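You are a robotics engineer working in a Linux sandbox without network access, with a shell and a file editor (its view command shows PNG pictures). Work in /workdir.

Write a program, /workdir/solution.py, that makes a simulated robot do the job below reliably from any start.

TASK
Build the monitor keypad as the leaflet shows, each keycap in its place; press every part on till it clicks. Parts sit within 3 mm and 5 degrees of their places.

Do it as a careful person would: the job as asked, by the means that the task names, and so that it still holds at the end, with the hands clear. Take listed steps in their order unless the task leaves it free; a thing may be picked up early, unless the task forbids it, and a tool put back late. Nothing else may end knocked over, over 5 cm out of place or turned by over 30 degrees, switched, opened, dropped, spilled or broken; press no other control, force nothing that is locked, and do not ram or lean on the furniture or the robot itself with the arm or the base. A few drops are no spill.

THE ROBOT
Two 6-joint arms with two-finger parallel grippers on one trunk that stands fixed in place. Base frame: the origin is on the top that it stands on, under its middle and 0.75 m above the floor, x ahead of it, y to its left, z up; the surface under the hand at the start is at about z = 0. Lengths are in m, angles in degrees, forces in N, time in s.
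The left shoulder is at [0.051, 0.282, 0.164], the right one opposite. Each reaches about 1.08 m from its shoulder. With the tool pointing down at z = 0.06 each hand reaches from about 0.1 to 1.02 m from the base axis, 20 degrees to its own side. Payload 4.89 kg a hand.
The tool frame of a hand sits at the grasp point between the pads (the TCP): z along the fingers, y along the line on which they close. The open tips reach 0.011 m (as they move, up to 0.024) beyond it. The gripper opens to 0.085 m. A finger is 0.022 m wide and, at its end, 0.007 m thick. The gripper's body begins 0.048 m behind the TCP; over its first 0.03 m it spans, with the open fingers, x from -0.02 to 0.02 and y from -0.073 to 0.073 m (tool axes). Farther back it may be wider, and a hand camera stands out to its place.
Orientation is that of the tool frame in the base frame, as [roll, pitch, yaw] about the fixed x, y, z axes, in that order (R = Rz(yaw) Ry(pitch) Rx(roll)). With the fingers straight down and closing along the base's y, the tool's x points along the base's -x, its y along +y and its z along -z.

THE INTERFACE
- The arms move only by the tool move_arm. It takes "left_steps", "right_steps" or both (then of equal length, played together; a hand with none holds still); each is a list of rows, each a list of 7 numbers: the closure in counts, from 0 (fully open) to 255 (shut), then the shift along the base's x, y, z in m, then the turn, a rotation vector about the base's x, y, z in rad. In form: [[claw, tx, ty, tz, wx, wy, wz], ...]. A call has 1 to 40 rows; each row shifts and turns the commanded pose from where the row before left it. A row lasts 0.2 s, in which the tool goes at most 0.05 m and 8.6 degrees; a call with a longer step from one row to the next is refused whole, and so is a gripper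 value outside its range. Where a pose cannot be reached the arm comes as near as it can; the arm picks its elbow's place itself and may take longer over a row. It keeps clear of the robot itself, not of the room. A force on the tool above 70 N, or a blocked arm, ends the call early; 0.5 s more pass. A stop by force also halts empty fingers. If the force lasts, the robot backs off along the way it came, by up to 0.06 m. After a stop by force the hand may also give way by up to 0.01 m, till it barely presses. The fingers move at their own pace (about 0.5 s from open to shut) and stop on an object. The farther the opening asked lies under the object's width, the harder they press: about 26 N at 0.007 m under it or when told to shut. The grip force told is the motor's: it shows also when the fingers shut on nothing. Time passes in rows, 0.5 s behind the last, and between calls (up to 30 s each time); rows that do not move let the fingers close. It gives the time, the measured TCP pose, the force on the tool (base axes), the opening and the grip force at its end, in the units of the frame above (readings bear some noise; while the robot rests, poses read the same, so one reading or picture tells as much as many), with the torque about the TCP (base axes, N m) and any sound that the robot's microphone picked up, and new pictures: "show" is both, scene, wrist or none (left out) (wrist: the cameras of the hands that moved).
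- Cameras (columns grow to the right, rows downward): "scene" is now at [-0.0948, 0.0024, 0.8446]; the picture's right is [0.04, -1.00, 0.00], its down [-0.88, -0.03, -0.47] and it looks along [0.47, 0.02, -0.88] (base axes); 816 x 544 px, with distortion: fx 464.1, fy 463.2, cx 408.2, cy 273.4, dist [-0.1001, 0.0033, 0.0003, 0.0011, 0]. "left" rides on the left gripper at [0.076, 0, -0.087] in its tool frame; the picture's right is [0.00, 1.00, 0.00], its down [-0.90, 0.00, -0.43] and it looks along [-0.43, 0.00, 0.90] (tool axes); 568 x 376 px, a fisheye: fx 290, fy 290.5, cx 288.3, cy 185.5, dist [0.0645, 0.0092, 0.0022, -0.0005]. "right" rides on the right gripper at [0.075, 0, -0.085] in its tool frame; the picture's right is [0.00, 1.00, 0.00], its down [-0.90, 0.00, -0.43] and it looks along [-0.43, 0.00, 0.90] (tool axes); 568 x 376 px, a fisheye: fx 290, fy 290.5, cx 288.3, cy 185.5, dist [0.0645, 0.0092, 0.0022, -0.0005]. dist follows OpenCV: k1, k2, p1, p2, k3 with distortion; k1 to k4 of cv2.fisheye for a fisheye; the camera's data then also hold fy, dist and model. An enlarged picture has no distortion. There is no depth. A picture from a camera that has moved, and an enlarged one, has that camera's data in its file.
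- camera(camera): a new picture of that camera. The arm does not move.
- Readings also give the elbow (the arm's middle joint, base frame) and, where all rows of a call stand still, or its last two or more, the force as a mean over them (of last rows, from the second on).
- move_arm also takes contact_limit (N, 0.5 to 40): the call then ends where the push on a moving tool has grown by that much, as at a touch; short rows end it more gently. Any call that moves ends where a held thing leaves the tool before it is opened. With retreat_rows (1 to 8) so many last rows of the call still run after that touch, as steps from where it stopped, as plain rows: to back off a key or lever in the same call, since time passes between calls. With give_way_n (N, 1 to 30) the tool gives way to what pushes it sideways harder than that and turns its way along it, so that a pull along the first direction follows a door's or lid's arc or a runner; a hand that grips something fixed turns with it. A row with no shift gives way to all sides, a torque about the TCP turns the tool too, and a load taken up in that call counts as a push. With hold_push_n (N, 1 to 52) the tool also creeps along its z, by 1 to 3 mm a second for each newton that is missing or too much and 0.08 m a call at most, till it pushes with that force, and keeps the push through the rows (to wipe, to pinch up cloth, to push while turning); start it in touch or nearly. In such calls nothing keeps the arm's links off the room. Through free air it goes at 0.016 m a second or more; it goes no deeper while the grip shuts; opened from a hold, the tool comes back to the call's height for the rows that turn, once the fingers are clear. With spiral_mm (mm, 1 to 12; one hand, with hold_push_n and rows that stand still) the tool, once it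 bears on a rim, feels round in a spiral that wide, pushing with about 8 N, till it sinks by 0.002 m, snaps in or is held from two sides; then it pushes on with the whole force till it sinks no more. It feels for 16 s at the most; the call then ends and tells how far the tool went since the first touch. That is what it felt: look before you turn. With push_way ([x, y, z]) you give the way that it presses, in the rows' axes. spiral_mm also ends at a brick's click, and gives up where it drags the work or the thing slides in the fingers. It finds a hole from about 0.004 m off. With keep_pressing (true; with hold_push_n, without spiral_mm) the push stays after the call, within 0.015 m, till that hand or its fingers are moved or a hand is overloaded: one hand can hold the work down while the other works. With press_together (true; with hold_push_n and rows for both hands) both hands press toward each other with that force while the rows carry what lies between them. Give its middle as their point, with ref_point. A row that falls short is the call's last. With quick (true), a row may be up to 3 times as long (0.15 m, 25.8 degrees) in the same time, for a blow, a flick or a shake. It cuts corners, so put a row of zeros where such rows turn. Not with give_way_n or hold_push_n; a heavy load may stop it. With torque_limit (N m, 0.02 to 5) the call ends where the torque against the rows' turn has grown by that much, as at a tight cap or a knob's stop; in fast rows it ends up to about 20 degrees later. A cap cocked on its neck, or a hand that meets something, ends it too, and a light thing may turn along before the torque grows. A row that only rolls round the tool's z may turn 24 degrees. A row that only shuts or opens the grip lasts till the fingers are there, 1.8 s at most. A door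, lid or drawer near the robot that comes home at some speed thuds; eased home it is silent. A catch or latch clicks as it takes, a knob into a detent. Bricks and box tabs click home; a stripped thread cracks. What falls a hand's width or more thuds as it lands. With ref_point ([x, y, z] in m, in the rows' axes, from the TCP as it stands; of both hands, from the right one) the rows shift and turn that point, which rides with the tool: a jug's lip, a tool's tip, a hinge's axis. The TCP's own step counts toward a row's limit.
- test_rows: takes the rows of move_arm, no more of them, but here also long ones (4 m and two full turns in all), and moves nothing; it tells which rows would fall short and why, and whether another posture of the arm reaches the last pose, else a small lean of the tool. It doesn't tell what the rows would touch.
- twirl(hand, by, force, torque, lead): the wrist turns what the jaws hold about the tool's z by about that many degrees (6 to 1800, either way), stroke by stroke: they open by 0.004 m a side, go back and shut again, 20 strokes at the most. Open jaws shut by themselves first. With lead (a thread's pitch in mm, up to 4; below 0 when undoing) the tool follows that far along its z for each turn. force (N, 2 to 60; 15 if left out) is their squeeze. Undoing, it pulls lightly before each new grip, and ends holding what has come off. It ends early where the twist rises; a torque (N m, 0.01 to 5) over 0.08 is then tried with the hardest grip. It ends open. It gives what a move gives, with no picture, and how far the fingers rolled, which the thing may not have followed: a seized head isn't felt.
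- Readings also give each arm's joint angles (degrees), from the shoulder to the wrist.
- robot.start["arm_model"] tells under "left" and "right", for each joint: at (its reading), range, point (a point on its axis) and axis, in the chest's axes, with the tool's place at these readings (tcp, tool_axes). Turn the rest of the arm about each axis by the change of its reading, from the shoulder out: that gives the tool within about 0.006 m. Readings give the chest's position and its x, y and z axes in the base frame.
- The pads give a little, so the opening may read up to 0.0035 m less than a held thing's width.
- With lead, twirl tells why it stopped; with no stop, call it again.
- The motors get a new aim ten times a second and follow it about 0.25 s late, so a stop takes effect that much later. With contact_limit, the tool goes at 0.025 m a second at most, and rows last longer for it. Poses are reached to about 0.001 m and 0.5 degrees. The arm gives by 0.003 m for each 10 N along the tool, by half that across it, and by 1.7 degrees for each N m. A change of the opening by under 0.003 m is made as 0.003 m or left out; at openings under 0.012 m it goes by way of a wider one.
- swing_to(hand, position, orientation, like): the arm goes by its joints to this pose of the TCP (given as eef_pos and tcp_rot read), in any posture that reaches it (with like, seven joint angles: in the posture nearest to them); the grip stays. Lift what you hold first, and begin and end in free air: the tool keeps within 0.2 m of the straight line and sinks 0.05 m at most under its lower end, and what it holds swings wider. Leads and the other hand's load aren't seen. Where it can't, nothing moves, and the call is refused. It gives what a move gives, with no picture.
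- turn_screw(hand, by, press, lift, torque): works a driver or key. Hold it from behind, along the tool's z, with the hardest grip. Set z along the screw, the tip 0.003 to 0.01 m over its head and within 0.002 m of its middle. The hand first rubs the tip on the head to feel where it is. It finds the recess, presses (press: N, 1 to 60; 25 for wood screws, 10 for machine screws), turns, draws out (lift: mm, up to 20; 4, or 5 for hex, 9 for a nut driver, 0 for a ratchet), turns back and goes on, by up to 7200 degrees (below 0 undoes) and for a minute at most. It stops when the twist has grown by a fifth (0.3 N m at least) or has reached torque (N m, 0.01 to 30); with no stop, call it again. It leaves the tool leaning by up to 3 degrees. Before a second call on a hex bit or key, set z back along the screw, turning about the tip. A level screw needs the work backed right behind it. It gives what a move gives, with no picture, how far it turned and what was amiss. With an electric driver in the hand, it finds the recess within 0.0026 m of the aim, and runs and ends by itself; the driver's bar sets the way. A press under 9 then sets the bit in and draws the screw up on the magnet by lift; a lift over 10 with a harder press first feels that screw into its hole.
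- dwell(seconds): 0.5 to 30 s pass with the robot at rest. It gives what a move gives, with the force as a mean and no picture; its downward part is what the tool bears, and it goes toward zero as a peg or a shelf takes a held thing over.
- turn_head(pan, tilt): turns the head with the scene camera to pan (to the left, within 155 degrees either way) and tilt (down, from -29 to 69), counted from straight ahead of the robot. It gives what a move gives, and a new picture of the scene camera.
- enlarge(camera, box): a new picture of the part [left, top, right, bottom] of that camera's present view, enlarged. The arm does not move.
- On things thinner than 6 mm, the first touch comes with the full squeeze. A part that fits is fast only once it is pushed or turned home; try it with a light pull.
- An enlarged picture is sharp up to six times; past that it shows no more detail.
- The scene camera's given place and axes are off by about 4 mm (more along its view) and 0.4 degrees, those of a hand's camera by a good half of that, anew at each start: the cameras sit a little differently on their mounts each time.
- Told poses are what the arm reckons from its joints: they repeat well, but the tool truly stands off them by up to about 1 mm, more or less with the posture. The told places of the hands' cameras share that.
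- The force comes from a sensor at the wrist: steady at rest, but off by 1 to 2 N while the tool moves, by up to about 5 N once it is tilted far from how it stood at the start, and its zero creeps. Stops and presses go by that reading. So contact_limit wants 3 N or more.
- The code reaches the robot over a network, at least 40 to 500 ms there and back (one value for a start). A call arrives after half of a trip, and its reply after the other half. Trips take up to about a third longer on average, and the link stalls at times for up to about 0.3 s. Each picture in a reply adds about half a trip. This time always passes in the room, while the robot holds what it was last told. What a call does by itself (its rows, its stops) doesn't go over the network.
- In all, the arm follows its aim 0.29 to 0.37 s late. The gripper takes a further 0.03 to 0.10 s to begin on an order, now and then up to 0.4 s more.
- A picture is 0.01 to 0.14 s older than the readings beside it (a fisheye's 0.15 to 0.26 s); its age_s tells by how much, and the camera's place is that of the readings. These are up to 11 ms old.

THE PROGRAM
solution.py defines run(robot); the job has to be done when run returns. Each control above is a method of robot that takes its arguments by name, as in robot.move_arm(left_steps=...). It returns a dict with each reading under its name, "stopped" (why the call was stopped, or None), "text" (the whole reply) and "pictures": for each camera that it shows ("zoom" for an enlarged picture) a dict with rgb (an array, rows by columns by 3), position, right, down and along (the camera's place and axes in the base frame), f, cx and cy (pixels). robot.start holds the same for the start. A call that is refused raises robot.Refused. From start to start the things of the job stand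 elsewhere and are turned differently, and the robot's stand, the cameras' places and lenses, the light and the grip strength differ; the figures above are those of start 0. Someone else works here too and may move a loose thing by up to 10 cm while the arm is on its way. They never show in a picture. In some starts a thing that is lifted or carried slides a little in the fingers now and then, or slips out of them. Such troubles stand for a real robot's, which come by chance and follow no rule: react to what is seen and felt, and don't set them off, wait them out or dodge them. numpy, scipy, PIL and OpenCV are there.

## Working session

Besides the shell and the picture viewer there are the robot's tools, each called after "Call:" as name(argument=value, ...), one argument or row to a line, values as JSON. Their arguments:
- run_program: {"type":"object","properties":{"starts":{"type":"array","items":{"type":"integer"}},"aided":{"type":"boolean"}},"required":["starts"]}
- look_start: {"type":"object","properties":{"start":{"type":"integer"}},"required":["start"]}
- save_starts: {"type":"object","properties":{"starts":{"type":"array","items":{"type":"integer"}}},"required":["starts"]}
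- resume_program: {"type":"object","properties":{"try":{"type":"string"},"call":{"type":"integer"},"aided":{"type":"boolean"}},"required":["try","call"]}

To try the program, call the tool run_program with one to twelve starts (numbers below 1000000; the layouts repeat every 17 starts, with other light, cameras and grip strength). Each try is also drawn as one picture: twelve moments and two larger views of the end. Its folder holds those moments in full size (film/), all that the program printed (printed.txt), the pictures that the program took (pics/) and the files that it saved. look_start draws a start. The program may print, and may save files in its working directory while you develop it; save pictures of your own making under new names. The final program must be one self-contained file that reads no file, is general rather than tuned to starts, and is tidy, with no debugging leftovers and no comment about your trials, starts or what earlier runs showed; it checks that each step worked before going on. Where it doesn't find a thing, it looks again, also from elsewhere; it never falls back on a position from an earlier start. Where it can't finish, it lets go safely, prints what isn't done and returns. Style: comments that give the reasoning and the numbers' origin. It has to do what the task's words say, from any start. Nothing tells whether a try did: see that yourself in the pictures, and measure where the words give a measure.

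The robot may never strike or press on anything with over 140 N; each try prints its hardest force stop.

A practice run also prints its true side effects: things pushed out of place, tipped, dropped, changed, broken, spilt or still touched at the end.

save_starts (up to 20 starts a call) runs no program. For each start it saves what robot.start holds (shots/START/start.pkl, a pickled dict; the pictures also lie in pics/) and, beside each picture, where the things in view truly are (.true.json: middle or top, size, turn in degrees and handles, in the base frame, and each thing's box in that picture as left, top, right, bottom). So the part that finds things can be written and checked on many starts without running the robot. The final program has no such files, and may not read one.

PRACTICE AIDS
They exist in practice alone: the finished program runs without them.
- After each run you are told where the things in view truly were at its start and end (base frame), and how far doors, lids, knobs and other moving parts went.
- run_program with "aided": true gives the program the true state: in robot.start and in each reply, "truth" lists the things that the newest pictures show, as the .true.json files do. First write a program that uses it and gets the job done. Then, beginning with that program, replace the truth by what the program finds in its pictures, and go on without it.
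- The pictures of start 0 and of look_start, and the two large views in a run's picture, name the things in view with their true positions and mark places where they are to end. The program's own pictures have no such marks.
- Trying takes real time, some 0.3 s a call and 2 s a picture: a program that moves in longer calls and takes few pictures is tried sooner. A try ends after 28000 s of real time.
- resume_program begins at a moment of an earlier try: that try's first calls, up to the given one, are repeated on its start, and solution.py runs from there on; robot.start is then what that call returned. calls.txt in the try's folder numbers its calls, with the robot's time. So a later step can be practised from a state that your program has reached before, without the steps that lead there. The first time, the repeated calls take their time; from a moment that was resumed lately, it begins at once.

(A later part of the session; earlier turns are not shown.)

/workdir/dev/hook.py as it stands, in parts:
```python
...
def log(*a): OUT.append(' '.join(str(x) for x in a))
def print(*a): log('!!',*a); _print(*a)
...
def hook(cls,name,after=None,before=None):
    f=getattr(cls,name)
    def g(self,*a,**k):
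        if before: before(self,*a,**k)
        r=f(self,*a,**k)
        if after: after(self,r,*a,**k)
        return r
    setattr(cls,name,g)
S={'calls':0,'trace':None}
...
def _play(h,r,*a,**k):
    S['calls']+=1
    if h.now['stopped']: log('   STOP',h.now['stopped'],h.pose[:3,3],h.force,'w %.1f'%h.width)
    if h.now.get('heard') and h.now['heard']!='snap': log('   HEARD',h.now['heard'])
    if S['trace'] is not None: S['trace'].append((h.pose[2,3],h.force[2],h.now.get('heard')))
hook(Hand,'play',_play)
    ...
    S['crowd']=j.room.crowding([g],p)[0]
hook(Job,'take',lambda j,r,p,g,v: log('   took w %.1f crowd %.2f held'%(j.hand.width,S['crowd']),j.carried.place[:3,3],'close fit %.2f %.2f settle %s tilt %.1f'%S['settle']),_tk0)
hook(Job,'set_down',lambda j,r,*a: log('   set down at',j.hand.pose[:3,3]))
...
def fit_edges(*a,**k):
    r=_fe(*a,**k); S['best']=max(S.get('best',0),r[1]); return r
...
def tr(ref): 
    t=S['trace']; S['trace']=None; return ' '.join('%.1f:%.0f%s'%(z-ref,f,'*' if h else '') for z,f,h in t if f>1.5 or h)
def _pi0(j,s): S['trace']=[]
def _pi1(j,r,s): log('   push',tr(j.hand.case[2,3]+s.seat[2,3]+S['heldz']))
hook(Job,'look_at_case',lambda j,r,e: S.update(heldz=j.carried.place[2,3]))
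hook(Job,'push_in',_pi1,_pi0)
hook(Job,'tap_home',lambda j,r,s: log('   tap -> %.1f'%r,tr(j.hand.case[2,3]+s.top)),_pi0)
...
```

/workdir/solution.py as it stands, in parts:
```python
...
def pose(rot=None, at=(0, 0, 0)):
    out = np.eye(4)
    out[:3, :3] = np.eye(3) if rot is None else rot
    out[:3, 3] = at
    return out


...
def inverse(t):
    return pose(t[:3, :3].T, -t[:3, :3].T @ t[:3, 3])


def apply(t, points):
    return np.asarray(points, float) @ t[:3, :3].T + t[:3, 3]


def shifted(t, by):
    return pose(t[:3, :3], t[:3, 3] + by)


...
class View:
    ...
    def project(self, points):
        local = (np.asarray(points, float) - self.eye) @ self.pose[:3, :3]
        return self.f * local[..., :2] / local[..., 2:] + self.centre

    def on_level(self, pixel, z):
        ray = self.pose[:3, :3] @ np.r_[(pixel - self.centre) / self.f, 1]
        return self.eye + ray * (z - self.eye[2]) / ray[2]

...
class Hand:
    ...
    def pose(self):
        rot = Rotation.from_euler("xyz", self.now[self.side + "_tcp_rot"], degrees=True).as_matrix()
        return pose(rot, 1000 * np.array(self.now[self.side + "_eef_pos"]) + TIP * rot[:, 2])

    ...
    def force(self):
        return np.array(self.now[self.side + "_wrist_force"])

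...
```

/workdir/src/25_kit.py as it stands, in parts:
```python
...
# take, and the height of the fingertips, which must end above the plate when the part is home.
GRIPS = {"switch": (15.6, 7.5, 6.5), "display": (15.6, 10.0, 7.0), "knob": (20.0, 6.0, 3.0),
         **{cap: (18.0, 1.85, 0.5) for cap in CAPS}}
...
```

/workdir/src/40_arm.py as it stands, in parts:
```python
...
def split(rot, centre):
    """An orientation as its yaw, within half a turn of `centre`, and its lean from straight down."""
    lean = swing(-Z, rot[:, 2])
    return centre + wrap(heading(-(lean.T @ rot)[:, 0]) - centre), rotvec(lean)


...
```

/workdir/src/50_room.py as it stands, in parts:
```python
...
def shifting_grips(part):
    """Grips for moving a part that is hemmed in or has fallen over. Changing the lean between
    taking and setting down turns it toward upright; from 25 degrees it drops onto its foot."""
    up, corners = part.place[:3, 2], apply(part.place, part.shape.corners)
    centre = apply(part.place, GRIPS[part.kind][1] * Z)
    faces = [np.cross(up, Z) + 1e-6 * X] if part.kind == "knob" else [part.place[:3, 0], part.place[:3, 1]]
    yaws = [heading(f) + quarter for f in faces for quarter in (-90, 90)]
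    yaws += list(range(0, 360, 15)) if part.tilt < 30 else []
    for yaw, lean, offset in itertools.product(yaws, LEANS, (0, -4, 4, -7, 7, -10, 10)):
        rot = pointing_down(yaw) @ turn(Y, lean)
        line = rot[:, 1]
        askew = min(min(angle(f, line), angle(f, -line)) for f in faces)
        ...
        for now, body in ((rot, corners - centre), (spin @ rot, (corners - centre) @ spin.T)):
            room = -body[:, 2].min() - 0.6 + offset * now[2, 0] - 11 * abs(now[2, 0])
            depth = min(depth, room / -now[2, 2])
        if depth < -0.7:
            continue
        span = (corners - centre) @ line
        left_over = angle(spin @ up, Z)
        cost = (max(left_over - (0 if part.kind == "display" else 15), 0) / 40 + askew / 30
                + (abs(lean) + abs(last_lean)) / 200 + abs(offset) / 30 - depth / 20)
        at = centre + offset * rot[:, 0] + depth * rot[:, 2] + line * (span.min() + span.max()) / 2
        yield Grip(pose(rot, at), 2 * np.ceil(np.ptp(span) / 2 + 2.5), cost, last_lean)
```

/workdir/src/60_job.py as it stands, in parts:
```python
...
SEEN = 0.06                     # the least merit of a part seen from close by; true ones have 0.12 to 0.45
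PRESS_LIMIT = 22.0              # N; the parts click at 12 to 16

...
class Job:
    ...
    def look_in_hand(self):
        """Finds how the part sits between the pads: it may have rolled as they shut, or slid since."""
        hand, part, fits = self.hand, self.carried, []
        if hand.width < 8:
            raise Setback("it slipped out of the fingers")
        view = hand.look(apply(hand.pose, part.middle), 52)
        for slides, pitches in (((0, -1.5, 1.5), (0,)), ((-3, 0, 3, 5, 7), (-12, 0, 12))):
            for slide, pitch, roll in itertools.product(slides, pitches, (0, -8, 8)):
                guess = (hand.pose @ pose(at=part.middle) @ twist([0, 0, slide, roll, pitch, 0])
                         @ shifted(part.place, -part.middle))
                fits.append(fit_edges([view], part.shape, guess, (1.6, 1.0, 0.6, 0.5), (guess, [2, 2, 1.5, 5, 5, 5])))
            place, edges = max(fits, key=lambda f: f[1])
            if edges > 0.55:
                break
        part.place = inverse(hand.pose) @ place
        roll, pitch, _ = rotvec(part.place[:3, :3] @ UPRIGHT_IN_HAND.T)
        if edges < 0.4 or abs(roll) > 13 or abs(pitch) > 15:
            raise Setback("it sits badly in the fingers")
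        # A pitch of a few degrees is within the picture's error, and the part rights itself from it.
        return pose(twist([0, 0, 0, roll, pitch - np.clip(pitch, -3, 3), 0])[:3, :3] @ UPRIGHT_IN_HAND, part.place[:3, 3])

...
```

```bash
cd /workdir; for s in 42 1 3; do echo "##### $s"; sed -n '/== display/,/== yellow/p' runs/023_start$s/log.txt | grep -v "^survey\|set down" | sed 's/shifting grip/sg/; s/close fit/cf/' | cut -c1-150; done
```

```text
##### 42
== display picture 69
   left sees display [218.1  32.6  14.2] tilt 0 fit 1.74 merit 0.32 off [-5.5  1.1]
   took w 16.0 crowd 0.04 held [-0.   0.   6.6] cf 1.49 0.20 settle [ 0.5 -0.3 -1.3] tilt 0.4
!! display: dropped on purpose
== display picture 72
   left sees display [323.5  63.9  13.4] tilt 39 fit 1.65 merit 0.31 off [-3.4 -3.6]
   sg: yaw 10 lean -12 -> 27 cost 0.20 crowd 0.07 open 42
   took w 36.1 crowd 0.07 held [-0.4  0.1  6.1] cf 1.19 0.28 settle [ 0.3  0.1 -0.4] tilt 39.7
   left sees display [350.4 104.9  14.2] tilt 0 fit 0.91 merit 0.18 off [ 0.8 -0. ]
   took w 16.0 crowd 0.00 held [0.1 0.  7.2] cf 1.47 0.19 settle [ 0.3  0.5 -1. ] tilt 0.5
   in hand d [ 0.5  0.3 -0.7] rot [-0.1  0.1  0.1] edges 0.67 w 16.0
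   in hand d [ 0.6 -0.1 -1. ] rot [0.2 1.2 0.4] edges 0.72 w 16.0
   in hand d [ 0.6 -0.  -0.7] rot [0.2 1.7 0.6] edges 0.76 w 16.0
   in hand d [-0.1 -0.   0.2] rot [0.3 1.7 0.6] edges 0.69 w 16.0
   in hand d [ 0.3 -0.1 -0.4] rot [0.6 1.9 0.6] edges 0.71 w 16.0
!! display: it does not go in
== display picture 94
   left sees display [351.2 102.6  14.2] tilt 0 fit 1.75 merit 0.33 off [ 1.7 -1.1]
   took w 16.0 crowd 0.00 held [-0.3  0.   6.9] cf 1.60 0.32 settle [ 0.3  0.  -0.8] tilt 0.4
   in hand d [ 0.3  0.3 -0.7] rot [0.3 0.8 0.6] edges 0.67 w 16.0
   in hand d [ 0.7 -0.1 -1. ] rot [0.7 1.9 0.4] edges 0.73 w 16.0
   in hand d [ 0.4 -0.  -0.6] rot [0.7 2.2 0.4] edges 0.72 w 16.0
   in hand d [ 0.3 -0.1 -0.4] rot [1.2 2.5 0.6] edges 0.69 w 16.0
   in hand d [-0.3  0.   0.5] rot [1.1 2.3 0.4] edges 0.73 w 16.0
!! display: it does not go in
== display picture 107
   left sees display [350.7 102.7  14.2] tilt 0 fit 1.65 merit 0.28 off [ 1.3 -0.9]
   took w 16.0 crowd 0.00 held [0.2 0.  7.2] cf 1.50 0.24 settle [ 0.3  0.  -0.6] tilt 1.2
   in hand d [-0.   0.2 -0.3] rot [1.2 0.4 0.5] edges 0.67 w 16.0
   push 5.7:2 4.9:4 4.6:5 4.0:8 3.9:9 3.2:9 2.8:10 2.3:13 2.2:14 -1.0:9* -1.0:3
   inspect [-0.3 -0.2  0.7] [ 0.1 -0.4 -0.7] fit 1.71 merit 0.40
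== yellow keycap at key 1 picture 113
##### 1
== display picture 81
   right sees display [248.9  11.6  13.7] tilt 0 fit 1.69 merit 0.30 off [-4.1 -4.7]
   took w 16.5 crowd 0.00 held [0.2 0.  6.8] cf 1.52 0.22 settle [ 0.3  0.3 -0.6] tilt 0.1
!! display: dropped on purpose
== display picture 84
   right sees display [ 230.9 -171.    14. ] tilt 179 fit 1.50 merit 0.19 off [-6.6  1.2]
   sg: yaw -32 lean -25 -> 45 cost 3.20 crowd 0.00 open 22
   took w 15.8 crowd 0.00 held [  0.4  -0.5 -10.6] cf 1.33 0.18 settle [ 0.3 -0.2 -0.3] tilt 179.4
   right sees display [ 241.7 -173.4   13.8] tilt 180 fit 1.86 merit 0.36 off [-16.3  -8.3]
   sg: yaw 30 lean -12 -> 45 cost 3.29 crowd 0.00 open 22
   took w 15.8 crowd 0.00 held [ -2.3   0.1 -11.4] cf 1.57 0.28 settle [ 0.2  0.1 -0.3] tilt 179.2
   right sees display [ 246.4 -172.3   13.8] tilt 180 fit 1.86 merit 0.37 off [-11.6  -7.2]
   sg: yaw 30 lean 45 -> -25 cost 3.24 crowd 0.00 open 22
   took w 15.8 crowd 0.00 held [ -3.   -0.5 -11.1] cf 1.64 0.26 settle [-0.1 -0.  -0.8] tilt 179.8
   right sees display [ 276.4 -164.8   13.9] tilt 179 fit 1.52 merit 0.17 off [18.4  0.4]
   sg: yaw -0 lean -25 -> 45 cost 3.22 crowd 0.00 open 22
   took w 15.8 crowd 0.00 held [  0.   -0.3 -10. ] cf 1.31 0.16 settle [-0.2 -0.   0.2] tilt 179.3
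   right sees display [ 241.9 -173.8   13.8] tilt 180 fit 1.93 merit 0.41 off [-16.1  -8.6]
   sg: yaw 29 lean 45 -> -25 cost 3.23 crowd 0.00 open 22
   took w 15.8 crowd 0.00 held [ -2.5   0.5 -10.7] cf 1.68 0.27 settle [-0.1 -0.  -0.5] tilt 179.9
!! display: it does not come to stand upright
== display picture 105
   right sees display [ 275.9 -165.8   13.9] tilt 179 fit 1.63 merit 0.25 off [17.9 -0.6]
   sg: yaw -1 lean -25 -> 45 cost 3.23 crowd 0.00 open 22
   took w 15.8 crowd 0.00 held [ 0.  -0.4 -9.7] cf 1.31 0.15 settle [-0.1 -0.   0.1] tilt 179.2
   right sees display [ 242.1 -174.2   14.1] tilt 179 fit 1.56 merit 0.18 off [-15.9  -9.1]
   sg: yaw -60 lean -25 -> 45 cost 3.15 crowd 0.00 open 42
   took w 36.0 crowd 0.00 held [-4.6 -0.1 -8.8] cf 1.50 0.15 settle [ 0.2 -0.4 -0.3] tilt 178.9
   STOP stopped in row 5 (right hand): the held thing left the tool; the commanded pose is now the measured one [ 245.1 -172.9   59.9] [0.  1.8 0.8] w
!! display: stopped on the way: stopped in row 5 (right hand): the held thing left the tool; the commanded pose is now the measured one
== display picture 111
   right sees display [ 228.8 -155.3   13. ] tilt 38 fit 1.59 merit 0.21 off [-6.2  0.8]
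   sg: yaw 124 lean -12 -> 26 cost -0.00 crowd 0.00 open 42
   took w 36.0 crowd 0.00 held [-3.6  0.6  4.7] cf 1.54 0.15 settle [-0.1  0.2 -0.3] tilt 39.3
   right sees display [ 258.  -165.6   13.7] tilt 0 fit 1.70 merit 0.24 off [ 0.  -0.4]
   took w 16.5 crowd 0.00 held [ 0.3 -0.   7.4] cf 1.59 0.27 settle [-0.3  0.4 -0.7] tilt 0.1
   STOP stopped in row 9 (right hand): the held thing left the tool; the commanded pose is now the measured one [ 273.9 -125.9   60.7] [ 0.9  0.5 -0.3
!! display: stopped on the way: stopped in row 9 (right hand): the held thing left the tool; the commanded pose is now the measured one
== display picture 123
   right sees display [ 268.3 -139.    13.7] tilt 0 fit 1.52 merit 0.25 off [-6.4  0.4]
   took w 15.8 crowd 0.00 held [-0.4 -0.   6.8] cf 1.54 0.25 settle [ 0.1  0.4 -1.1] tilt 0.7
   in hand d [-0.1 -0.6 -0.3] rot [ 3.2 -1.7  0.1] edges 0.70 w 15.8
   push 5.8:2 5.4:2 4.8:4 4.6:6 4.6:9 4.5:11 4.4:14 4.3:16 4.3:19 4.3:19 4.2:22 0.1:13*
   inspect [-0.2 -0.3  0.8] [ 0.6 -1.6 -0.3] fit 1.90 merit 0.44
== yellow keycap at key 1 picture 135
##### 3
== display picture 54
   left sees display [277.4  30.2  14.3] tilt 0 fit 1.48 merit 0.20 off [-1.5  4.3]
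   took w 16.0 crowd 0.00 held [ 0.  -0.   7.2] cf 1.55 0.23 settle [-0.1 -0.2 -0.7] tilt 1.8
!! display: dropped on purpose
== display picture 57
   left sees display [244.7 147.4  14.6] tilt 179 fit 1.34 merit 0.12 off [-1.2  0.5]
   sg: yaw 41 lean -25 -> 45 cost 3.12 crowd 0.00 open 22
   took w 16.0 crowd 0.00 held [-4.5  0.3 -8.3] cf 1.06 0.06 settle [-0.3 -0.3  0.4] tilt 179.3
   left sees display [300.4 142.1  14.4] tilt 179 fit 1.69 merit 0.27 off [-16.3   8.2]
   sg: yaw -28 lean 45 -> -25 cost 3.26 crowd 0.00 open 22
   took w 16.0 crowd 0.00 held [ -3.1  -0.  -10.8] cf 1.31 0.18 settle [ 0.  -0.   0.1] tilt 179.0
   left sees display [333.8 123.5  14.6] tilt 179 fit 1.44 merit 0.15 off [ 17.  -10.5]
   sg: yaw -29 lean -25 -> 45 cost 3.12 crowd 0.00 open 22
   took w 16.0 crowd 0.00 held [-4.4  0.2 -7.5] cf 1.27 0.19 settle [ 0.5 -0.3 -0.4] tilt 179.5
   left sees display [300.  143.   14.4] tilt 179 fit 1.74 merit 0.30 off [-16.8   9.1]
   sg: yaw -28 lean 45 -> -25 cost 3.26 crowd 0.00 open 22
   took w 16.0 crowd 0.00 held [ -3.    0.2 -11. ] cf 1.39 0.22 settle [-0.   0.  -0.2] tilt 179.2
   left sees display [334.2 124.6  14.7] tilt 179 fit 1.48 merit 0.18 off [17.4 -9.4]
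   sg: yaw -29 lean -25 -> 45 cost 3.11 crowd 0.00 open 22
   took w 16.0 crowd 0.00 held [-4.7  0.1 -8. ] cf 1.25 0.18 settle [ 0.3 -0.1 -0.2] tilt 179.4
!! display: it does not come to stand upright
== display picture 78
   left sees display [300.3 143.5  14.9] tilt 178 fit 1.46 merit 0.17 off [-16.5   9.5]
   sg: yaw -29 lean -12 -> 45 cost 3.24 crowd 0.00 open 22
   took w 16.0 crowd 0.00 held [ -2.6   0.5 -11.7] cf 1.33 0.17 settle [-0.5  0.3  0.7] tilt 178.8
   left sees display [304.7 140.   14.9] tilt 178 fit 1.44 merit 0.18 off [-12.1   6.1]
   sg: yaw -28 lean -12 -> 45 cost 3.23 crowd 0.00 open 22
   took w 16.0 crowd 0.00 held [ -1.6   0.1 -11.6] cf 1.32 0.16 settle [ 0.1 -0.1 -0.2] tilt 179.2
   left sees display [304.2 140.9  14.9] tilt 178 fit 1.40 merit 0.15 off [-12.6   6.9]
   sg: yaw -28 lean -12 -> 45 cost 3.23 crowd 0.00 open 22
   took w 16.0 crowd 0.00 held [ -1.7  -0.3 -12. ] cf 1.31 0.15 settle [ 0.1 -0.1 -0.2] tilt 179.6
   left sees display [304.6 140.   14.7] tilt 179 fit 1.40 merit 0.15 off [-12.2   6.1]
   sg: yaw -28 lean -25 -> 45 cost 3.13 crowd 0.00 open 22
   took w 16.0 crowd 0.00 held [-4.   0.6 -8.8] cf 1.23 0.17 settle [-0.9  0.5  0.8] tilt 178.5
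   left sees display [301.1 142.7  14.8] tilt 178 fit 1.44 merit 0.17 off [-15.7   8.7]
   sg: yaw -28 lean -12 -> 45 cost 3.24 crowd 0.00 open 22
   took w 16.0 crowd 0.00 held [ -2.3  -0.1 -11.3] cf 1.35 0.16 settle [-0.1  0.1  0.2] tilt 178.9
!! display: it does not come to stand upright
== display picture 93
   left sees display [304.6 142.   14.7] tilt 179 fit 1.29 merit 0.12 off [-12.2   8.1]
   sg: yaw -120 lean -25 -> 45 cost 3.13 crowd 0.00 open 42
   took w 36.0 crowd 0.00 held [-4.6  0.  -8.1] cf 1.40 0.09 settle [-0.3 -0.4 -0.4] tilt 179.4
!! display: it is not where it was seen
== display picture 98
   left sees display [320.7 132.1  15.4] tilt 91 fit 1.26 merit 0.19 off [-0.1 -0.2]
   sg: yaw -29 lean -25 -> 45 cost 0.82 crowd 0.00 open 42
   took w 36.0 crowd 0.00 held [-9.1  0.1  2. ] cf 1.30 0.15 settle [ 0.5 -0.3 -0.4] tilt 89.4
   left sees display [315.6 135.4  13.4] tilt 38 fit 1.36 merit 0.17 off [-1.2  1.4]
   sg: yaw -29 lean -12 -> 26 cost -0.00 crowd 0.00 open 42
   took w 36.0 crowd 0.00 held [-4.2 -0.1  5.3] cf 1.53 0.17 settle [-0.  0.  0.] tilt 38.2
   left sees display [316.9 134.   14.3] tilt 0 fit 1.61 merit 0.29 off [0.1 0.1]
   took w 16.0 crowd 0.00 held [-0.3 -0.   7.5] cf 1.52 0.24 settle [ 0.1  0.1 -0.4] tilt 0.6
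   in hand d [-0.1 -0.  -0.7] rot [-0.8 -0.8 -0.4] edges 0.73 w 16.0
   push 6.6:3 5.9:4 5.4:5 5.2:6 4.6:8 3.8:9 3.8:9 3.3:11 2.8:13 2.3:15 -0.1:9*
   inspect [-0.3 -0.1  0.7] [ 0.4 -0.7 -0.2] fit 1.89 merit 0.48
== yellow keycap at key 1 picture 140
```

```bash
cd /workdir; python3 - <<'EOF'
import glob,re,numpy as np
from collections import defaultdict
D=defaultdict(list)
for f in sorted(glob.glob('runs/0[12][8923]_*/log.txt')):
    first=False
    for l in open(f):
        if l.startswith('=='): kind=l.split()[1]
        if 'took' in l: first=True; se=[float(x) for x in re.search(r'settle \[(.*?)\]',l).group(1).split()]
        if 'in hand' in l and first:
            first=False
            d,r=[[float(x) for x in m.split()] for m in re.findall(r'\[(.*?)\]',l)]
            D[kind if kind in('switch','display','knob') else 'cap'].append(d+r+se+[float(l.split('edges')[1].split()[0])])
            if abs(d[2])>1.8 or abs(d[0])>1.3 or abs(r[1])>4: print(f[5:-8],kind,l.strip())
np.set_printoptions(precision=2,suppress=True,linewidth=200)
for k,v in D.items():
    v=np.array(v); print(k,len(v),'mean',v.mean(0),'\n    sd',v.std(0),'corr dz/settle z %.2f'%np.corrcoef(v[:,2],v[:,8])[0,1], 'sd of diff %.2f'%(v[:,2]-v[:,8]).std(),'mean %.2f'%(v[:,2]-v[:,8]).mean(),'min edges',v[:,9].min())
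EOF
for f in runs/0[12][8923]_*/log.txt; do grep -A4 "== display" $f | grep push; done | cut -c1-150
```

```text
019_start43 green in hand d [-1.4  0.2  1.7] rot [ 0.7  1.5 -0.1] edges 0.74 w 18.0
022_start47 green in hand d [-1.4  0.1  0.3] rot [-4.7  1.   0.7] edges 0.65 w 18.1
switch 60 mean [ 0.26  0.14 -0.7   0.05  0.47  0.03  0.07  0.   -0.17  0.77] 
    sd [0.24 0.2  0.48 0.93 0.87 0.29 0.23 0.19 0.4  0.03] corr dz/settle z 0.08 sd of diff 0.60 mean -0.53 min edges 0.7
display 16 mean [ 0.12  0.34 -0.86 -0.93  0.09 -0.01  0.24 -0.03 -1.09  0.71] 
    sd [0.24 0.48 0.41 2.53 0.7  0.28 0.27 0.4  0.58 0.06] corr dz/settle z 0.40 sd of diff 0.56 mean 0.23 min edges 0.65
cap 49 mean [-0.    0.06 -0.69  0.68  1.51 -0.09  0.15  0.03 -0.34  0.67] 
    sd [0.67 0.22 0.82 3.82 0.95 0.44 0.27 0.15 0.43 0.05] corr dz/settle z 0.01 sd of diff 0.92 mean -0.35 min edges 0.56
knob 13 mean [ 0.42  0.05 -0.57 -0.13  0.22  0.07  0.4   0.06 -0.55  0.63] 
    sd [0.32 0.09 0.58 0.72 0.98 0.59 0.23 0.11 0.3  0.06] corr dz/settle z -0.09 sd of diff 0.67 mean -0.02 min edges 0.55
   push 6.4:2 5.5:4 5.2:6 4.7:8 4.6:9 4.6:12 4.6:14 3.0:13 2.7:14 -0.0:9*
   push 6.7:2 5.8:4 5.5:5 5.2:7 5.1:8 4.3:8 4.0:10 3.6:12 3.1:15 1.6:12*
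   push 6.7:2 5.9:4 5.5:5 5.4:5 5.1:7 4.9:10 4.9:14 4.9:16 3.3:13 2.8:15 0.9:14*
   push 6.1:2 5.6:2 5.0:4 4.7:5 4.2:8 4.1:8 3.3:9 2.9:11 2.5:13 2.3:14 -0.4:11*
   push 5.9:3 5.5:5 5.2:6 4.9:8 3.9:9 3.5:10 3.1:11 2.6:13 1.4:13 1.4:14 1.4:18 1.4:19 1.3:22
   push 6.6:2 6.1:3 5.1:5 4.9:6 4.5:8 4.4:9 4.4:12 4.4:15 4.3:18 4.3:20 -0.2:10*
   push 6.7:2 6.2:3 5.3:5 5.1:6 4.6:9 4.5:10 3.5:11 3.1:11 2.4:13 2.1:14 1.8:16 1.8:21 1.8:24
   push 6.4:2 5.6:4 5.2:5 5.0:6 4.7:8 3.7:9 3.4:10 3.3:11 2.8:13 -0.1:10*
   push 5.7:2 4.9:4 4.6:5 4.0:8 3.9:9 3.2:9 2.8:10 2.3:13 2.2:14 -1.0:9* -1.0:3
```

```bash
cd /workdir; for f in runs/0[12][8923]_*/log.txt; do grep -B2 -A2 "push.*[^*]$" $f | awk -v f=$f '/push/{n=split($0,a," "); split(a[n],b,":"); if(b[2]+0>12){print f; print p2; print p1; print; show=2; next}} show>0{print; show--} {p2=p1;p1=$0}'; done | cut -c1-170; echo; grep -h "push" runs/02[23]_*/log.txt | grep '\*' | awk '{m=0; for(i=2;i<=NF;i++){split($i,b,":"); if(b[2]+0>m)m=b[2]+0}; printf "%d ",m}'
```

```text
runs/019_start38/log.txt
   took w 16.3 crowd 0.00 held [ 0.7 -0.   7.4] close fit 1.61 0.29 settle [ 0.1 -0.2 -0.2] tilt 0.5
   in hand d [ 0.1  1.  -1.6] rot [-5.5  1.1 -0.1] edges 0.67 w 16.3
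   push 6.8:3 6.4:4 5.6:5 5.3:6 4.9:8 3.9:10 3.4:11 3.2:12 2.7:14 2.7:15 1.4:15 1.4:18 1.3:21 1.3:24
   tap -> 0.2 1.9:3 4.6:0* 0.3:3
   inspect [-0.3 -0.6  0.6] [ 0.4 -0.2 -0.4] fit 1.78 merit 0.43
runs/022_start40/log.txt
   took w 16.3 crowd 0.00 held [-0.1 -0.   6.6] close fit 1.52 0.21 settle [-0.  -0.8 -1.7] tilt 1.4
   in hand d [ 0.3 -0.5 -1.5] rot [ 2.5  0.6 -0.1] edges 0.76 w 16.3
   push 5.9:3 5.5:5 5.2:6 4.9:8 3.9:9 3.5:10 3.1:11 2.6:13 1.4:13 1.4:14 1.4:18 1.4:19 1.3:22
   tap -> 0.1 1.7:3 4.0:-0* 0.1:2
   inspect [-0.4 -0.1  0.2] [0. 1. 0.] fit 1.88 merit 0.45
runs/022_start43/log.txt
   took w 16.8 crowd 0.00 held [0.1 0.  7. ] close fit 1.54 0.27 settle [ 0.1 -0.6 -1.4] tilt 1.0
   in hand d [ 0.1  1.3 -1.4] rot [-6.7  0.1  0. ] edges 0.67 w 16.8
   push 6.7:2 6.2:3 5.3:5 5.1:6 4.6:9 4.5:10 3.5:11 3.1:11 2.4:13 2.1:14 1.8:16 1.8:21 1.8:24
   tap -> 0.4 2.8:3 5.6:-0* 0.4:2
   inspect [ 0.  -0.8  0.6] [ 1.5  0.1 -0.2] fit 1.79 merit 0.43

15 17 16 16 14 16 16 16 16 16 14 16 16 16 16 20 16 16 14 14 14 14 15 16 15 15 24 15 16 16 16 15 13 13 16 15 16 14 22 12 15 16 16 14 15 15 15 16 16 15 14 17 15 15 15 15 14 14 
```

```bash
cd /workdir; python3 - <<'EOF'
def sub(p,a,b,n=1):
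    s=open(p).read(); assert s.count(a)>=1,(p,a); open(p,'w').write(s.replace(a,b))
J='src/60_job.py'
sub(J,'''        part.place = inverse(hand.pose) @ place
        roll, pitch, _''','''        # Depth is what a picture tells worst, so the known height in the hand stands, unless the
        # picture disagrees by more than its error.
        known, middle = apply(hand.pose, part.middle)[2], apply(place, part.shape.middle)
        if abs(middle[2] - DEPTH_BIAS - known) > 1.8:
            known = middle[2] - DEPTH_BIAS
        place = shifted(place, view.on_level(view.project(middle), known) - middle)
        place, _ = fit_edges([view], part.shape, place, (0.6, 0.5), (place, [2, 2, 0.02, 5, 5, 5]))
        part.place = inverse(hand.pose) @ place
        roll, pitch, _''')
sub(J,'''PRESS_LIMIT = 22.0 ''','''DEPTH_BIAS = 0.7                # parts of known height look this much higher, as their edges bloom
PRESS_LIMIT = 22.0 ''')
sub('src/25_kit.py','"display": (15.6, 10.0, 7.0)','"display": (15.6, 10.0, 7.8)')
R='src/50_room.py'
sub(R,'''                + (abs(lean) + abs(last_lean)) / 200 + abs(offset) / 30 - depth / 20)''','''                + (abs(lean) + abs(last_lean)) / 200 + abs(offset) / 30 - depth / 20
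                + np.ptp(corners @ spin[2]) / 30)''')
sub(R,'''taking and setting down turns it toward upright; from 25 degrees it drops onto its foot."""''','''taking and setting down turns it toward upright; from 25 degrees it drops onto its foot.
    A turn that leaves it low is preferred, since from on end it would fall back."""''')
H='dev/hook.py'
sub(H,"S['trace'].append((h.pose[2,3],h.force[2],h.now.get('heard')))","S['trace'].append((h.pose[2,3],h.force[2],h.now.get('heard'),h.force@h.pose[:3,:3]))")
sub(H,"""return ' '.join('%.1f:%.0f%s'%(z-ref,f,'*' if h else '') for z,f,h in t if f>1.5 or h)""","""l0=t[1][3] if len(t)>1 else 0; return ' '.join('%.1f:%.0f%s'%(z-ref,f,'*' if h else '')+('(%.0f,%.0f)'%tuple((l-l0)[:2]) if np.abs((l-l0)[:2]).max()>1.5 else '') for z,f,h,l in t if f>1.5 or h)""")
sub(H,"hook(Job,'push_in',_pi1,_pi0)","""_pin=Job.push_in
def _push_in(j,s):
    _pi0(j,s)
    try: return _pin(j,s)
    finally:
        if 'heldz' in S: _pi1(j,None,s)
        S['trace']=None
Job.push_in=_push_in""")
EOF
cat src/*.py dev/hook.py > solution.py; python3 -c "import ast;ast.parse(open('/workdir/solution.py').read())"
```

```text
(no output)
```

Call:
run_program(
  starts=[22,24,27,46,48,49],
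)

```text
start 22: the program ran to its end; ended at 1616 s after 1040 calls; force stops 0; side effects: none; picture: runs/024_start22/film.png
truly, at the start (base frame, m): black key switch middle [0.332, 0.36, 0.015], turned 130.0 degrees; black key switch middle [0.408, 0.039, 0.015], turned 177.0 degrees; black key switch middle [0.28, -0.013, 0.015], turned -26.0 degrees; black key switch middle [0.381, 0.109, 0.015], turned -2.0 degrees; yellow keycap middle [0.278, -0.271, 0.012], turned -173.0 degrees; blue keycap middle [0.314, -0.072, 0.012], turned -173.0 degrees; green keycap middle [0.344, -0.196, 0.012], turned 37.0 degrees; red keycap middle [0.422, -0.106, 0.012], turned -174.0 degrees; blue display module middle [0.206, 0.005, 0.015], turned 29.0 degrees; black volume knob middle [0.291, -0.222, 0.015], turned -59.0 degrees; leaflet middle [0.596, 0.045, 0.133], turned -90.0 degrees; feet carton middle [0.638, -0.385, 0.025], turned -83.0 degrees; bezel clips carton middle [0.638, 0.395, 0.021], turned -96.0 degrees; yellow cloth middle [0.354, 0.472, 0.022], its own corners [[0.244, 0.441, 0.001], [0.368, 0.435, 0.001], [0.398, 0.552, 0.001], [0.325, 0.418, 0.022]], 18% lying open; grey keypad case middle [0.328, 0.045, 0.022], turned -90.0 degrees; green kit board middle [0.328, 0.045, 0.008], turned -90.0 degrees
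truly, at the end (base frame, m): black key switch middle [0.329, 0.029, 0.03], turned 180.0 degrees; black key switch middle [0.329, 0.067, 0.032], turned 90.0 degrees; black key switch middle [0.329, 0.009, 0.029], turned 90.0 degrees; black key switch middle [0.329, 0.048, 0.031], turned -90.0 degrees; yellow keycap middle [0.329, 0.066, 0.041], turned 180.0 degrees; blue keycap middle [0.329, 0.047, 0.04], turned 1.0 degrees; green keycap middle [0.329, 0.028, 0.039], turned 90.0 degrees; red keycap middle [0.329, 0.009, 0.038], turned -90.0 degrees; blue display module middle [0.328, 0.101, 0.035], turned -90.0 degrees; black volume knob middle [0.329, -0.019, 0.036], turned 19.0 degrees; yellow cloth middle [0.354, 0.472, 0.022], its own corners [[0.244, 0.441, 0.001], [0.368, 0.435, 0.001], [0.398, 0.552, 0.001], [0.325, 0.418, 0.022]], 18% lying open; feet carton middle [0.638, -0.385, 0.025], turned -83.0 degrees; bezel clips carton middle [0.638, 0.395, 0.021], turned -96.0 degrees; ribbons carton middle [0.618, -0.505, 0.025], turned -88.0 degrees; hinges carton middle [0.628, 0.515, 0.026], turned -93.0 degrees; leaflet middle [0.596, 0.045, 0.133], turned -90.0 degrees
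display: it does not go in
display: it does not go in
display: it does not go in
display: it does not go in
display: it has clicked, but sits 3.9 mm and 3 degrees off
yellow keycap at key 1: it has clicked, but sits 4.0 mm and 1 degrees off
blue keycap at key 2: it does not go in
blue keycap at key 2: it has clicked, but sits 3.7 mm and 1 degrees off
Not done: display, yellow keycap at key 1, blue keycap at key 2
cpu 99 s

start 24: the program ran to its end; ended at 731 s after 493 calls; force stops 0; side effects: none; picture: runs/024_start24/film.png
truly, at the start (base frame, m): black key switch middle [0.474, 0.258, 0.015], turned -155.0 degrees; black key switch middle [0.498, -0.019, 0.015], turned 57.0 degrees; black key switch middle [0.32, 0.145, 0.015], turned 134.0 degrees; black key switch middle [0.526, -0.057, 0.015], turned 81.0 degrees; yellow keycap middle [0.371, -0.312, 0.012], turned 92.0 degrees; blue keycap middle [0.458, -0.157, 0.012], turned -149.0 degrees; green keycap middle [0.485, -0.3, 0.012], turned 87.0 degrees; red keycap middle [0.43, 0.127, 0.012], turned 42.0 degrees; blue display module middle [0.261, 0.003, 0.015], turned -109.0 degrees; black volume knob middle [0.325, -0.238, 0.015], turned -103.0 degrees; feet carton middle [0.688, -0.435, 0.025], turned -83.0 degrees; leaflet middle [0.646, -0.005, 0.133], turned -90.0 degrees; ribbons carton middle [0.668, -0.555, 0.025], turned -88.0 degrees; bezel clips carton middle [0.688, 0.345, 0.021], turned -96.0 degrees; grey keypad case middle [0.378, -0.005, 0.022], turned -90.0 degrees; hinges carton middle [0.678, 0.465, 0.026], turned -93.0 degrees
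truly, at the end (base frame, m): black key switch middle [0.379, -0.022, 0.026], turned -90.0 degrees; black key switch middle [0.379, -0.041, 0.026], turned 180.0 degrees; black key switch middle [0.379, -0.003, 0.026], turned 90.0 degrees; black key switch middle [0.379, 0.016, 0.026], turned 0.0 degrees; yellow keycap middle [0.379, 0.016, 0.035], turned 0.0 degrees; blue keycap middle [0.379, -0.003, 0.035], turned 90.0 degrees; green keycap middle [0.379, -0.022, 0.036], turned 180.0 degrees; red keycap middle [0.379, -0.041, 0.036], turned 90.0 degrees; blue display module middle [0.379, 0.05, 0.027], turned -90.0 degrees; black volume knob middle [0.379, -0.069, 0.035], turned -20.0 degrees; yellow cloth middle [0.404, 0.422, 0.022], its own corners [[0.294, 0.391, 0.001], [0.418, 0.385, 0.001], [0.448, 0.502, 0.001], [0.375, 0.368, 0.022]], 18% lying open; bezel clips carton middle [0.688, 0.345, 0.021], turned -96.0 degrees; hinges carton middle [0.678, 0.465, 0.026], turned -93.0 degrees; feet carton middle [0.688, -0.435, 0.025], turned -83.0 degrees; ribbons carton middle [0.668, -0.555, 0.025], turned -88.0 degrees
The keypad is built.
cpu 58 s

start 27: the program ran to its end; ended at 926 s after 594 calls; force stops 0; side effects: none; picture: runs/024_start27/film.png
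truly, at the start (base frame, m): black key switch middle [0.448, 0.248, 0.015], turned -101.0 degrees; black key switch middle [0.296, 0.185, 0.015], turned -116.0 degrees; black key switch middle [0.218, 0.149, 0.015], turned 95.0 degrees; black key switch middle [0.43, 0.031, 0.015], turned -43.0 degrees; yellow keycap middle [0.29, -0.304, 0.012], turned -57.0 degrees; blue keycap middle [0.397, -0.097, 0.012], turned -178.0 degrees; green keycap middle [0.43, -0.278, 0.012], turned -33.0 degrees; red keycap middle [0.435, -0.182, 0.012], turned -65.0 degrees; blue display module middle [0.22, 0.209, 0.015], turned 47.0 degrees; black volume knob middle [0.268, -0.212, 0.015], turned -54.0 degrees; feet carton middle [0.638, -0.435, 0.025], turned -83.0 degrees; leaflet middle [0.596, -0.005, 0.133], turned -90.0 degrees; bezel clips carton middle [0.638, 0.345, 0.021], turned -96.0 degrees; ribbons carton middle [0.618, -0.555, 0.025], turned -88.0 degrees; yellow cloth middle [0.354, 0.422, 0.022], its own corners [[0.244, 0.391, 0.001], [0.368, 0.385, 0.001], [0.398, 0.502, 0.001], [0.325, 0.368, 0.022]], 18% lying open; hinges carton middle [0.628, 0.465, 0.026], turned -93.0 degrees
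truly, at the end (base frame, m): black key switch middle [0.329, -0.003, 0.026], turned -180.0 degrees; black key switch middle [0.329, -0.041, 0.026], turned 0.0 degrees; black key switch middle [0.329, 0.016, 0.026], turned 0.0 degrees; black key switch middle [0.329, -0.022, 0.026], turned 90.0 degrees; yellow keycap middle [0.329, 0.016, 0.035], turned -90.0 degrees; blue keycap middle [0.329, -0.003, 0.035], turned 90.0 degrees; green keycap middle [0.329, -0.022, 0.036], turned 91.0 degrees; red keycap middle [0.329, -0.041, 0.036], turned 0.0 degrees; blue display module middle [0.329, 0.051, 0.027], turned 90.0 degrees; black volume knob middle [0.329, -0.069, 0.035], turned 9.0 degrees; yellow cloth middle [0.354, 0.422, 0.022], its own corners [[0.244, 0.391, 0.001], [0.368, 0.385, 0.001], [0.398, 0.502, 0.001], [0.325, 0.368, 0.022]], 18% lying open; bezel clips carton middle [0.638, 0.345, 0.021], turned -96.0 degrees; feet carton middle [0.638, -0.435, 0.025], turned -83.0 degrees; hinges carton middle [0.628, 0.465, 0.026], turned -93.0 degrees; ribbons carton middle [0.618, -0.555, 0.025], turned -88.0 degrees
switch at key 3: stopped on the way: stopped in row 14 (left hand): the held thing left the tool; the commanded pose is now the measured one
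yellow keycap at key 1: stopped on the way: stopped in row 12 (right hand): the held thing left the tool; the commanded pose is now the measured one
The keypad is built.
cpu 97 s

start 46: the program ran to its end; ended at 1088 s after 635 calls; force stops 0; side effects: none; picture: runs/024_start46/film.png
truly, at the start (base frame, m): black key switch middle [0.305, 0.333, 0.015], turned -68.0 degrees; black key switch middle [0.304, 0.192, 0.015], turned 22.0 degrees; black key switch middle [0.222, 0.143, 0.015], turned -80.0 degrees; black key switch middle [0.379, 0.132, 0.015], turned 61.0 degrees; yellow keycap middle [0.262, -0.178, 0.012], turned 163.0 degrees; blue keycap middle [0.377, 0.049, 0.012], turned -1.0 degrees; green keycap middle [0.376, -0.271, 0.012], turned 134.0 degrees; red keycap middle [0.475, 0.063, 0.012], turned 26.0 degrees; blue display module middle [0.261, 0.004, 0.015], turned 117.0 degrees; black volume knob middle [0.239, -0.231, 0.015], turned 105.0 degrees; bezel clips carton middle [0.638, 0.395, 0.021], turned -96.0 degrees; hinges carton middle [0.628, 0.515, 0.026], turned -93.0 degrees; feet carton middle [0.638, -0.385, 0.025], turned -83.0 degrees; leaflet middle [0.596, 0.045, 0.133], turned -90.0 degrees; ribbons carton middle [0.618, -0.505, 0.025], turned -88.0 degrees; yellow cloth middle [0.354, 0.472, 0.022], its own corners [[0.244, 0.441, 0.001], [0.368, 0.435, 0.001], [0.398, 0.552, 0.001], [0.325, 0.418, 0.022]], 18% lying open
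truly, at the end (base frame, m): black key switch middle [0.329, 0.029, 0.026], turned -90.0 degrees; black key switch middle [0.329, 0.067, 0.027], turned 0.0 degrees; black key switch middle [0.329, 0.009, 0.026], turned 90.0 degrees; yellow keycap middle [0.329, 0.067, 0.036], turned 90.0 degrees; blue keycap middle [0.329, 0.048, 0.036], turned -90.0 degrees; green keycap middle [0.329, 0.029, 0.035], turned 2.0 degrees; red keycap middle [0.329, 0.009, 0.035], turned 90.0 degrees; blue display module middle [0.329, 0.101, 0.027], turned 90.0 degrees; black volume knob middle [0.329, -0.018, 0.035], turned -175.0 degrees; yellow cloth middle [0.354, 0.472, 0.022], its own corners [[0.244, 0.441, 0.001], [0.368, 0.435, 0.001], [0.398, 0.552, 0.001], [0.325, 0.418, 0.022]], 18% lying open; feet carton middle [0.638, -0.385, 0.025], turned -83.0 degrees; bezel clips carton middle [0.638, 0.395, 0.021], turned -96.0 degrees; ribbons carton middle [0.618, -0.505, 0.025], turned -88.0 degrees; hinges carton middle [0.628, 0.515, 0.026], turned -93.0 degrees; leaflet middle [0.596, 0.045, 0.133], turned -90.0 degrees
switch at key 1: it has moved
green keycap at key 3: it did not click into its place
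The keypad is built.
cpu 98 s

start 48: the program ran to its end; ended at 1054 s after 604 calls; force stops 0; side effects: none; picture: runs/024_start48/film.png
truly, at the start (base frame, m): black key switch middle [0.372, 0.226, 0.015], turned -11.0 degrees; black key switch middle [0.327, 0.141, 0.015], turned -105.0 degrees; black key switch middle [0.216, 0.031, 0.015], turned -73.0 degrees; black key switch middle [0.236, 0.115, 0.015], turned 43.0 degrees; yellow keycap middle [0.195, -0.27, 0.012], turned 16.0 degrees; blue keycap middle [0.266, -0.159, 0.012], turned -172.0 degrees; green keycap middle [0.309, -0.271, 0.012], turned -72.0 degrees; red keycap middle [0.398, -0.177, 0.012], turned -31.0 degrees; blue display module middle [0.203, 0.156, 0.015], turned 88.0 degrees; black volume knob middle [0.244, -0.249, 0.015], turned 123.0 degrees; leaflet middle [0.546, -0.005, 0.133], turned -90.0 degrees; bezel clips carton middle [0.588, 0.345, 0.021], turned -96.0 degrees; feet carton middle [0.588, -0.435, 0.025], turned -83.0 degrees; hinges carton middle [0.578, 0.465, 0.026], turned -93.0 degrees; ribbons carton middle [0.568, -0.555, 0.025], turned -88.0 degrees; yellow cloth middle [0.304, 0.422, 0.022], its own corners [[0.194, 0.391, 0.001], [0.317, 0.385, 0.001], [0.348, 0.503, 0.001], [0.275, 0.368, 0.022]], 18% lying open
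truly, at the end (base frame, m): black key switch middle [0.279, -0.003, 0.026], turned -90.0 degrees; black key switch middle [0.279, -0.022, 0.027], turned 90.0 degrees; black key switch middle [0.279, -0.041, 0.026], turned 0.0 degrees; black key switch middle [0.279, 0.015, 0.028], turned 0.0 degrees; yellow keycap middle [0.195, -0.27, 0.012], turned 16.0 degrees; blue keycap middle [0.279, -0.002, 0.036], turned 90.0 degrees; green keycap middle [0.279, -0.022, 0.036], turned 1.0 degrees; red keycap middle [0.279, -0.041, 0.035], turned 90.0 degrees; blue display module middle [0.279, 0.05, 0.027], turned 90.0 degrees; black volume knob middle [0.279, -0.069, 0.035], turned -156.0 degrees; bezel clips carton middle [0.588, 0.345, 0.021], turned -96.0 degrees; feet carton middle [0.588, -0.435, 0.025], turned -83.0 degrees; yellow cloth middle [0.304, 0.422, 0.022], its own corners [[0.194, 0.391, 0.001], [0.317, 0.385, 0.001], [0.348, 0.503, 0.001], [0.275, 0.368, 0.022]], 18% lying open; hinges carton middle [0.578, 0.465, 0.026], turned -93.0 degrees; ribbons carton middle [0.568, -0.555, 0.025], turned -88.0 degrees
switch at key 1: it slipped out of the fingers
switch at key 1: stopped on the way: stopped in row 10 (left hand): the held thing left the tool; the commanded pose is now the measured one
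switch at key 1: the arm fell short
switch at key 1: the arm fell short
switch at key 1: the arm fell short
switch at key 1: it is not where it was seen
switch at key 1: the arm fell short
switch at key 1: the arm fell short
Not done: switch at key 1, yellow keycap at key 1
cpu 210 s

start 49: the program ran to its end; ended at 886 s after 596 calls; force stops 0; side effects: none; picture: runs/024_start49/film.png
truly, at the start (base frame, m): black key switch middle [0.31, 0.309, 0.015], turned 55.0 degrees; black key switch middle [0.382, -0.01, 0.015], turned -66.0 degrees; black key switch middle [0.171, -0.043, 0.015], turned 10.0 degrees; black key switch middle [0.407, 0.202, 0.015], turned 90.0 degrees; yellow keycap middle [0.192, -0.228, 0.012], turned 109.0 degrees; blue keycap middle [0.344, 0.127, 0.012], turned -36.0 degrees; green keycap middle [0.417, -0.274, 0.012], turned 123.0 degrees; red keycap middle [0.368, -0.141, 0.012], turned 50.0 degrees; blue display module middle [0.225, -0.077, 0.015], turned 108.0 degrees; black volume knob middle [0.24, -0.259, 0.015], turned 6.0 degrees; leaflet middle [0.546, -0.005, 0.133], turned -90.0 degrees; bezel clips carton middle [0.588, 0.345, 0.021], turned -96.0 degrees; feet carton middle [0.588, -0.435, 0.025], turned -83.0 degrees; grey keypad case middle [0.278, -0.005, 0.022], turned -90.0 degrees; green kit board middle [0.278, -0.005, 0.008], turned -90.0 degrees; ribbons carton middle [0.568, -0.555, 0.025], turned -88.0 degrees
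truly, at the end (base frame, m): black key switch middle [0.279, 0.016, 0.026], turned 0.0 degrees; black key switch middle [0.279, -0.003, 0.026], turned -90.0 degrees; black key switch middle [0.279, -0.041, 0.026], turned 180.0 degrees; black key switch middle [0.279, -0.022, 0.026], turned 180.0 degrees; yellow keycap middle [0.279, 0.017, 0.035], turned -1.0 degrees; blue keycap middle [0.279, -0.003, 0.035], turned -1.0 degrees; green keycap middle [0.279, -0.022, 0.035], turned 180.0 degrees; red keycap middle [0.279, -0.041, 0.036], turned 90.0 degrees; blue display module middle [0.279, 0.051, 0.027], turned -90.0 degrees; black volume knob middle [0.279, -0.069, 0.035], turned -160.0 degrees; bezel clips carton middle [0.588, 0.345, 0.021], turned -96.0 degrees; feet carton middle [0.588, -0.435, 0.025], turned -83.0 degrees; yellow cloth middle [0.304, 0.422, 0.022], its own corners [[0.194, 0.391, 0.001], [0.317, 0.385, 0.001], [0.348, 0.503, 0.001], [0.275, 0.368, 0.022]], 18% lying open; hinges carton middle [0.578, 0.465, 0.026], turned -93.0 degrees; ribbons carton middle [0.568, -0.555, 0.025], turned -88.0 degrees
knob: it is not where it was seen
The keypad is built.
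cpu 74 s
```

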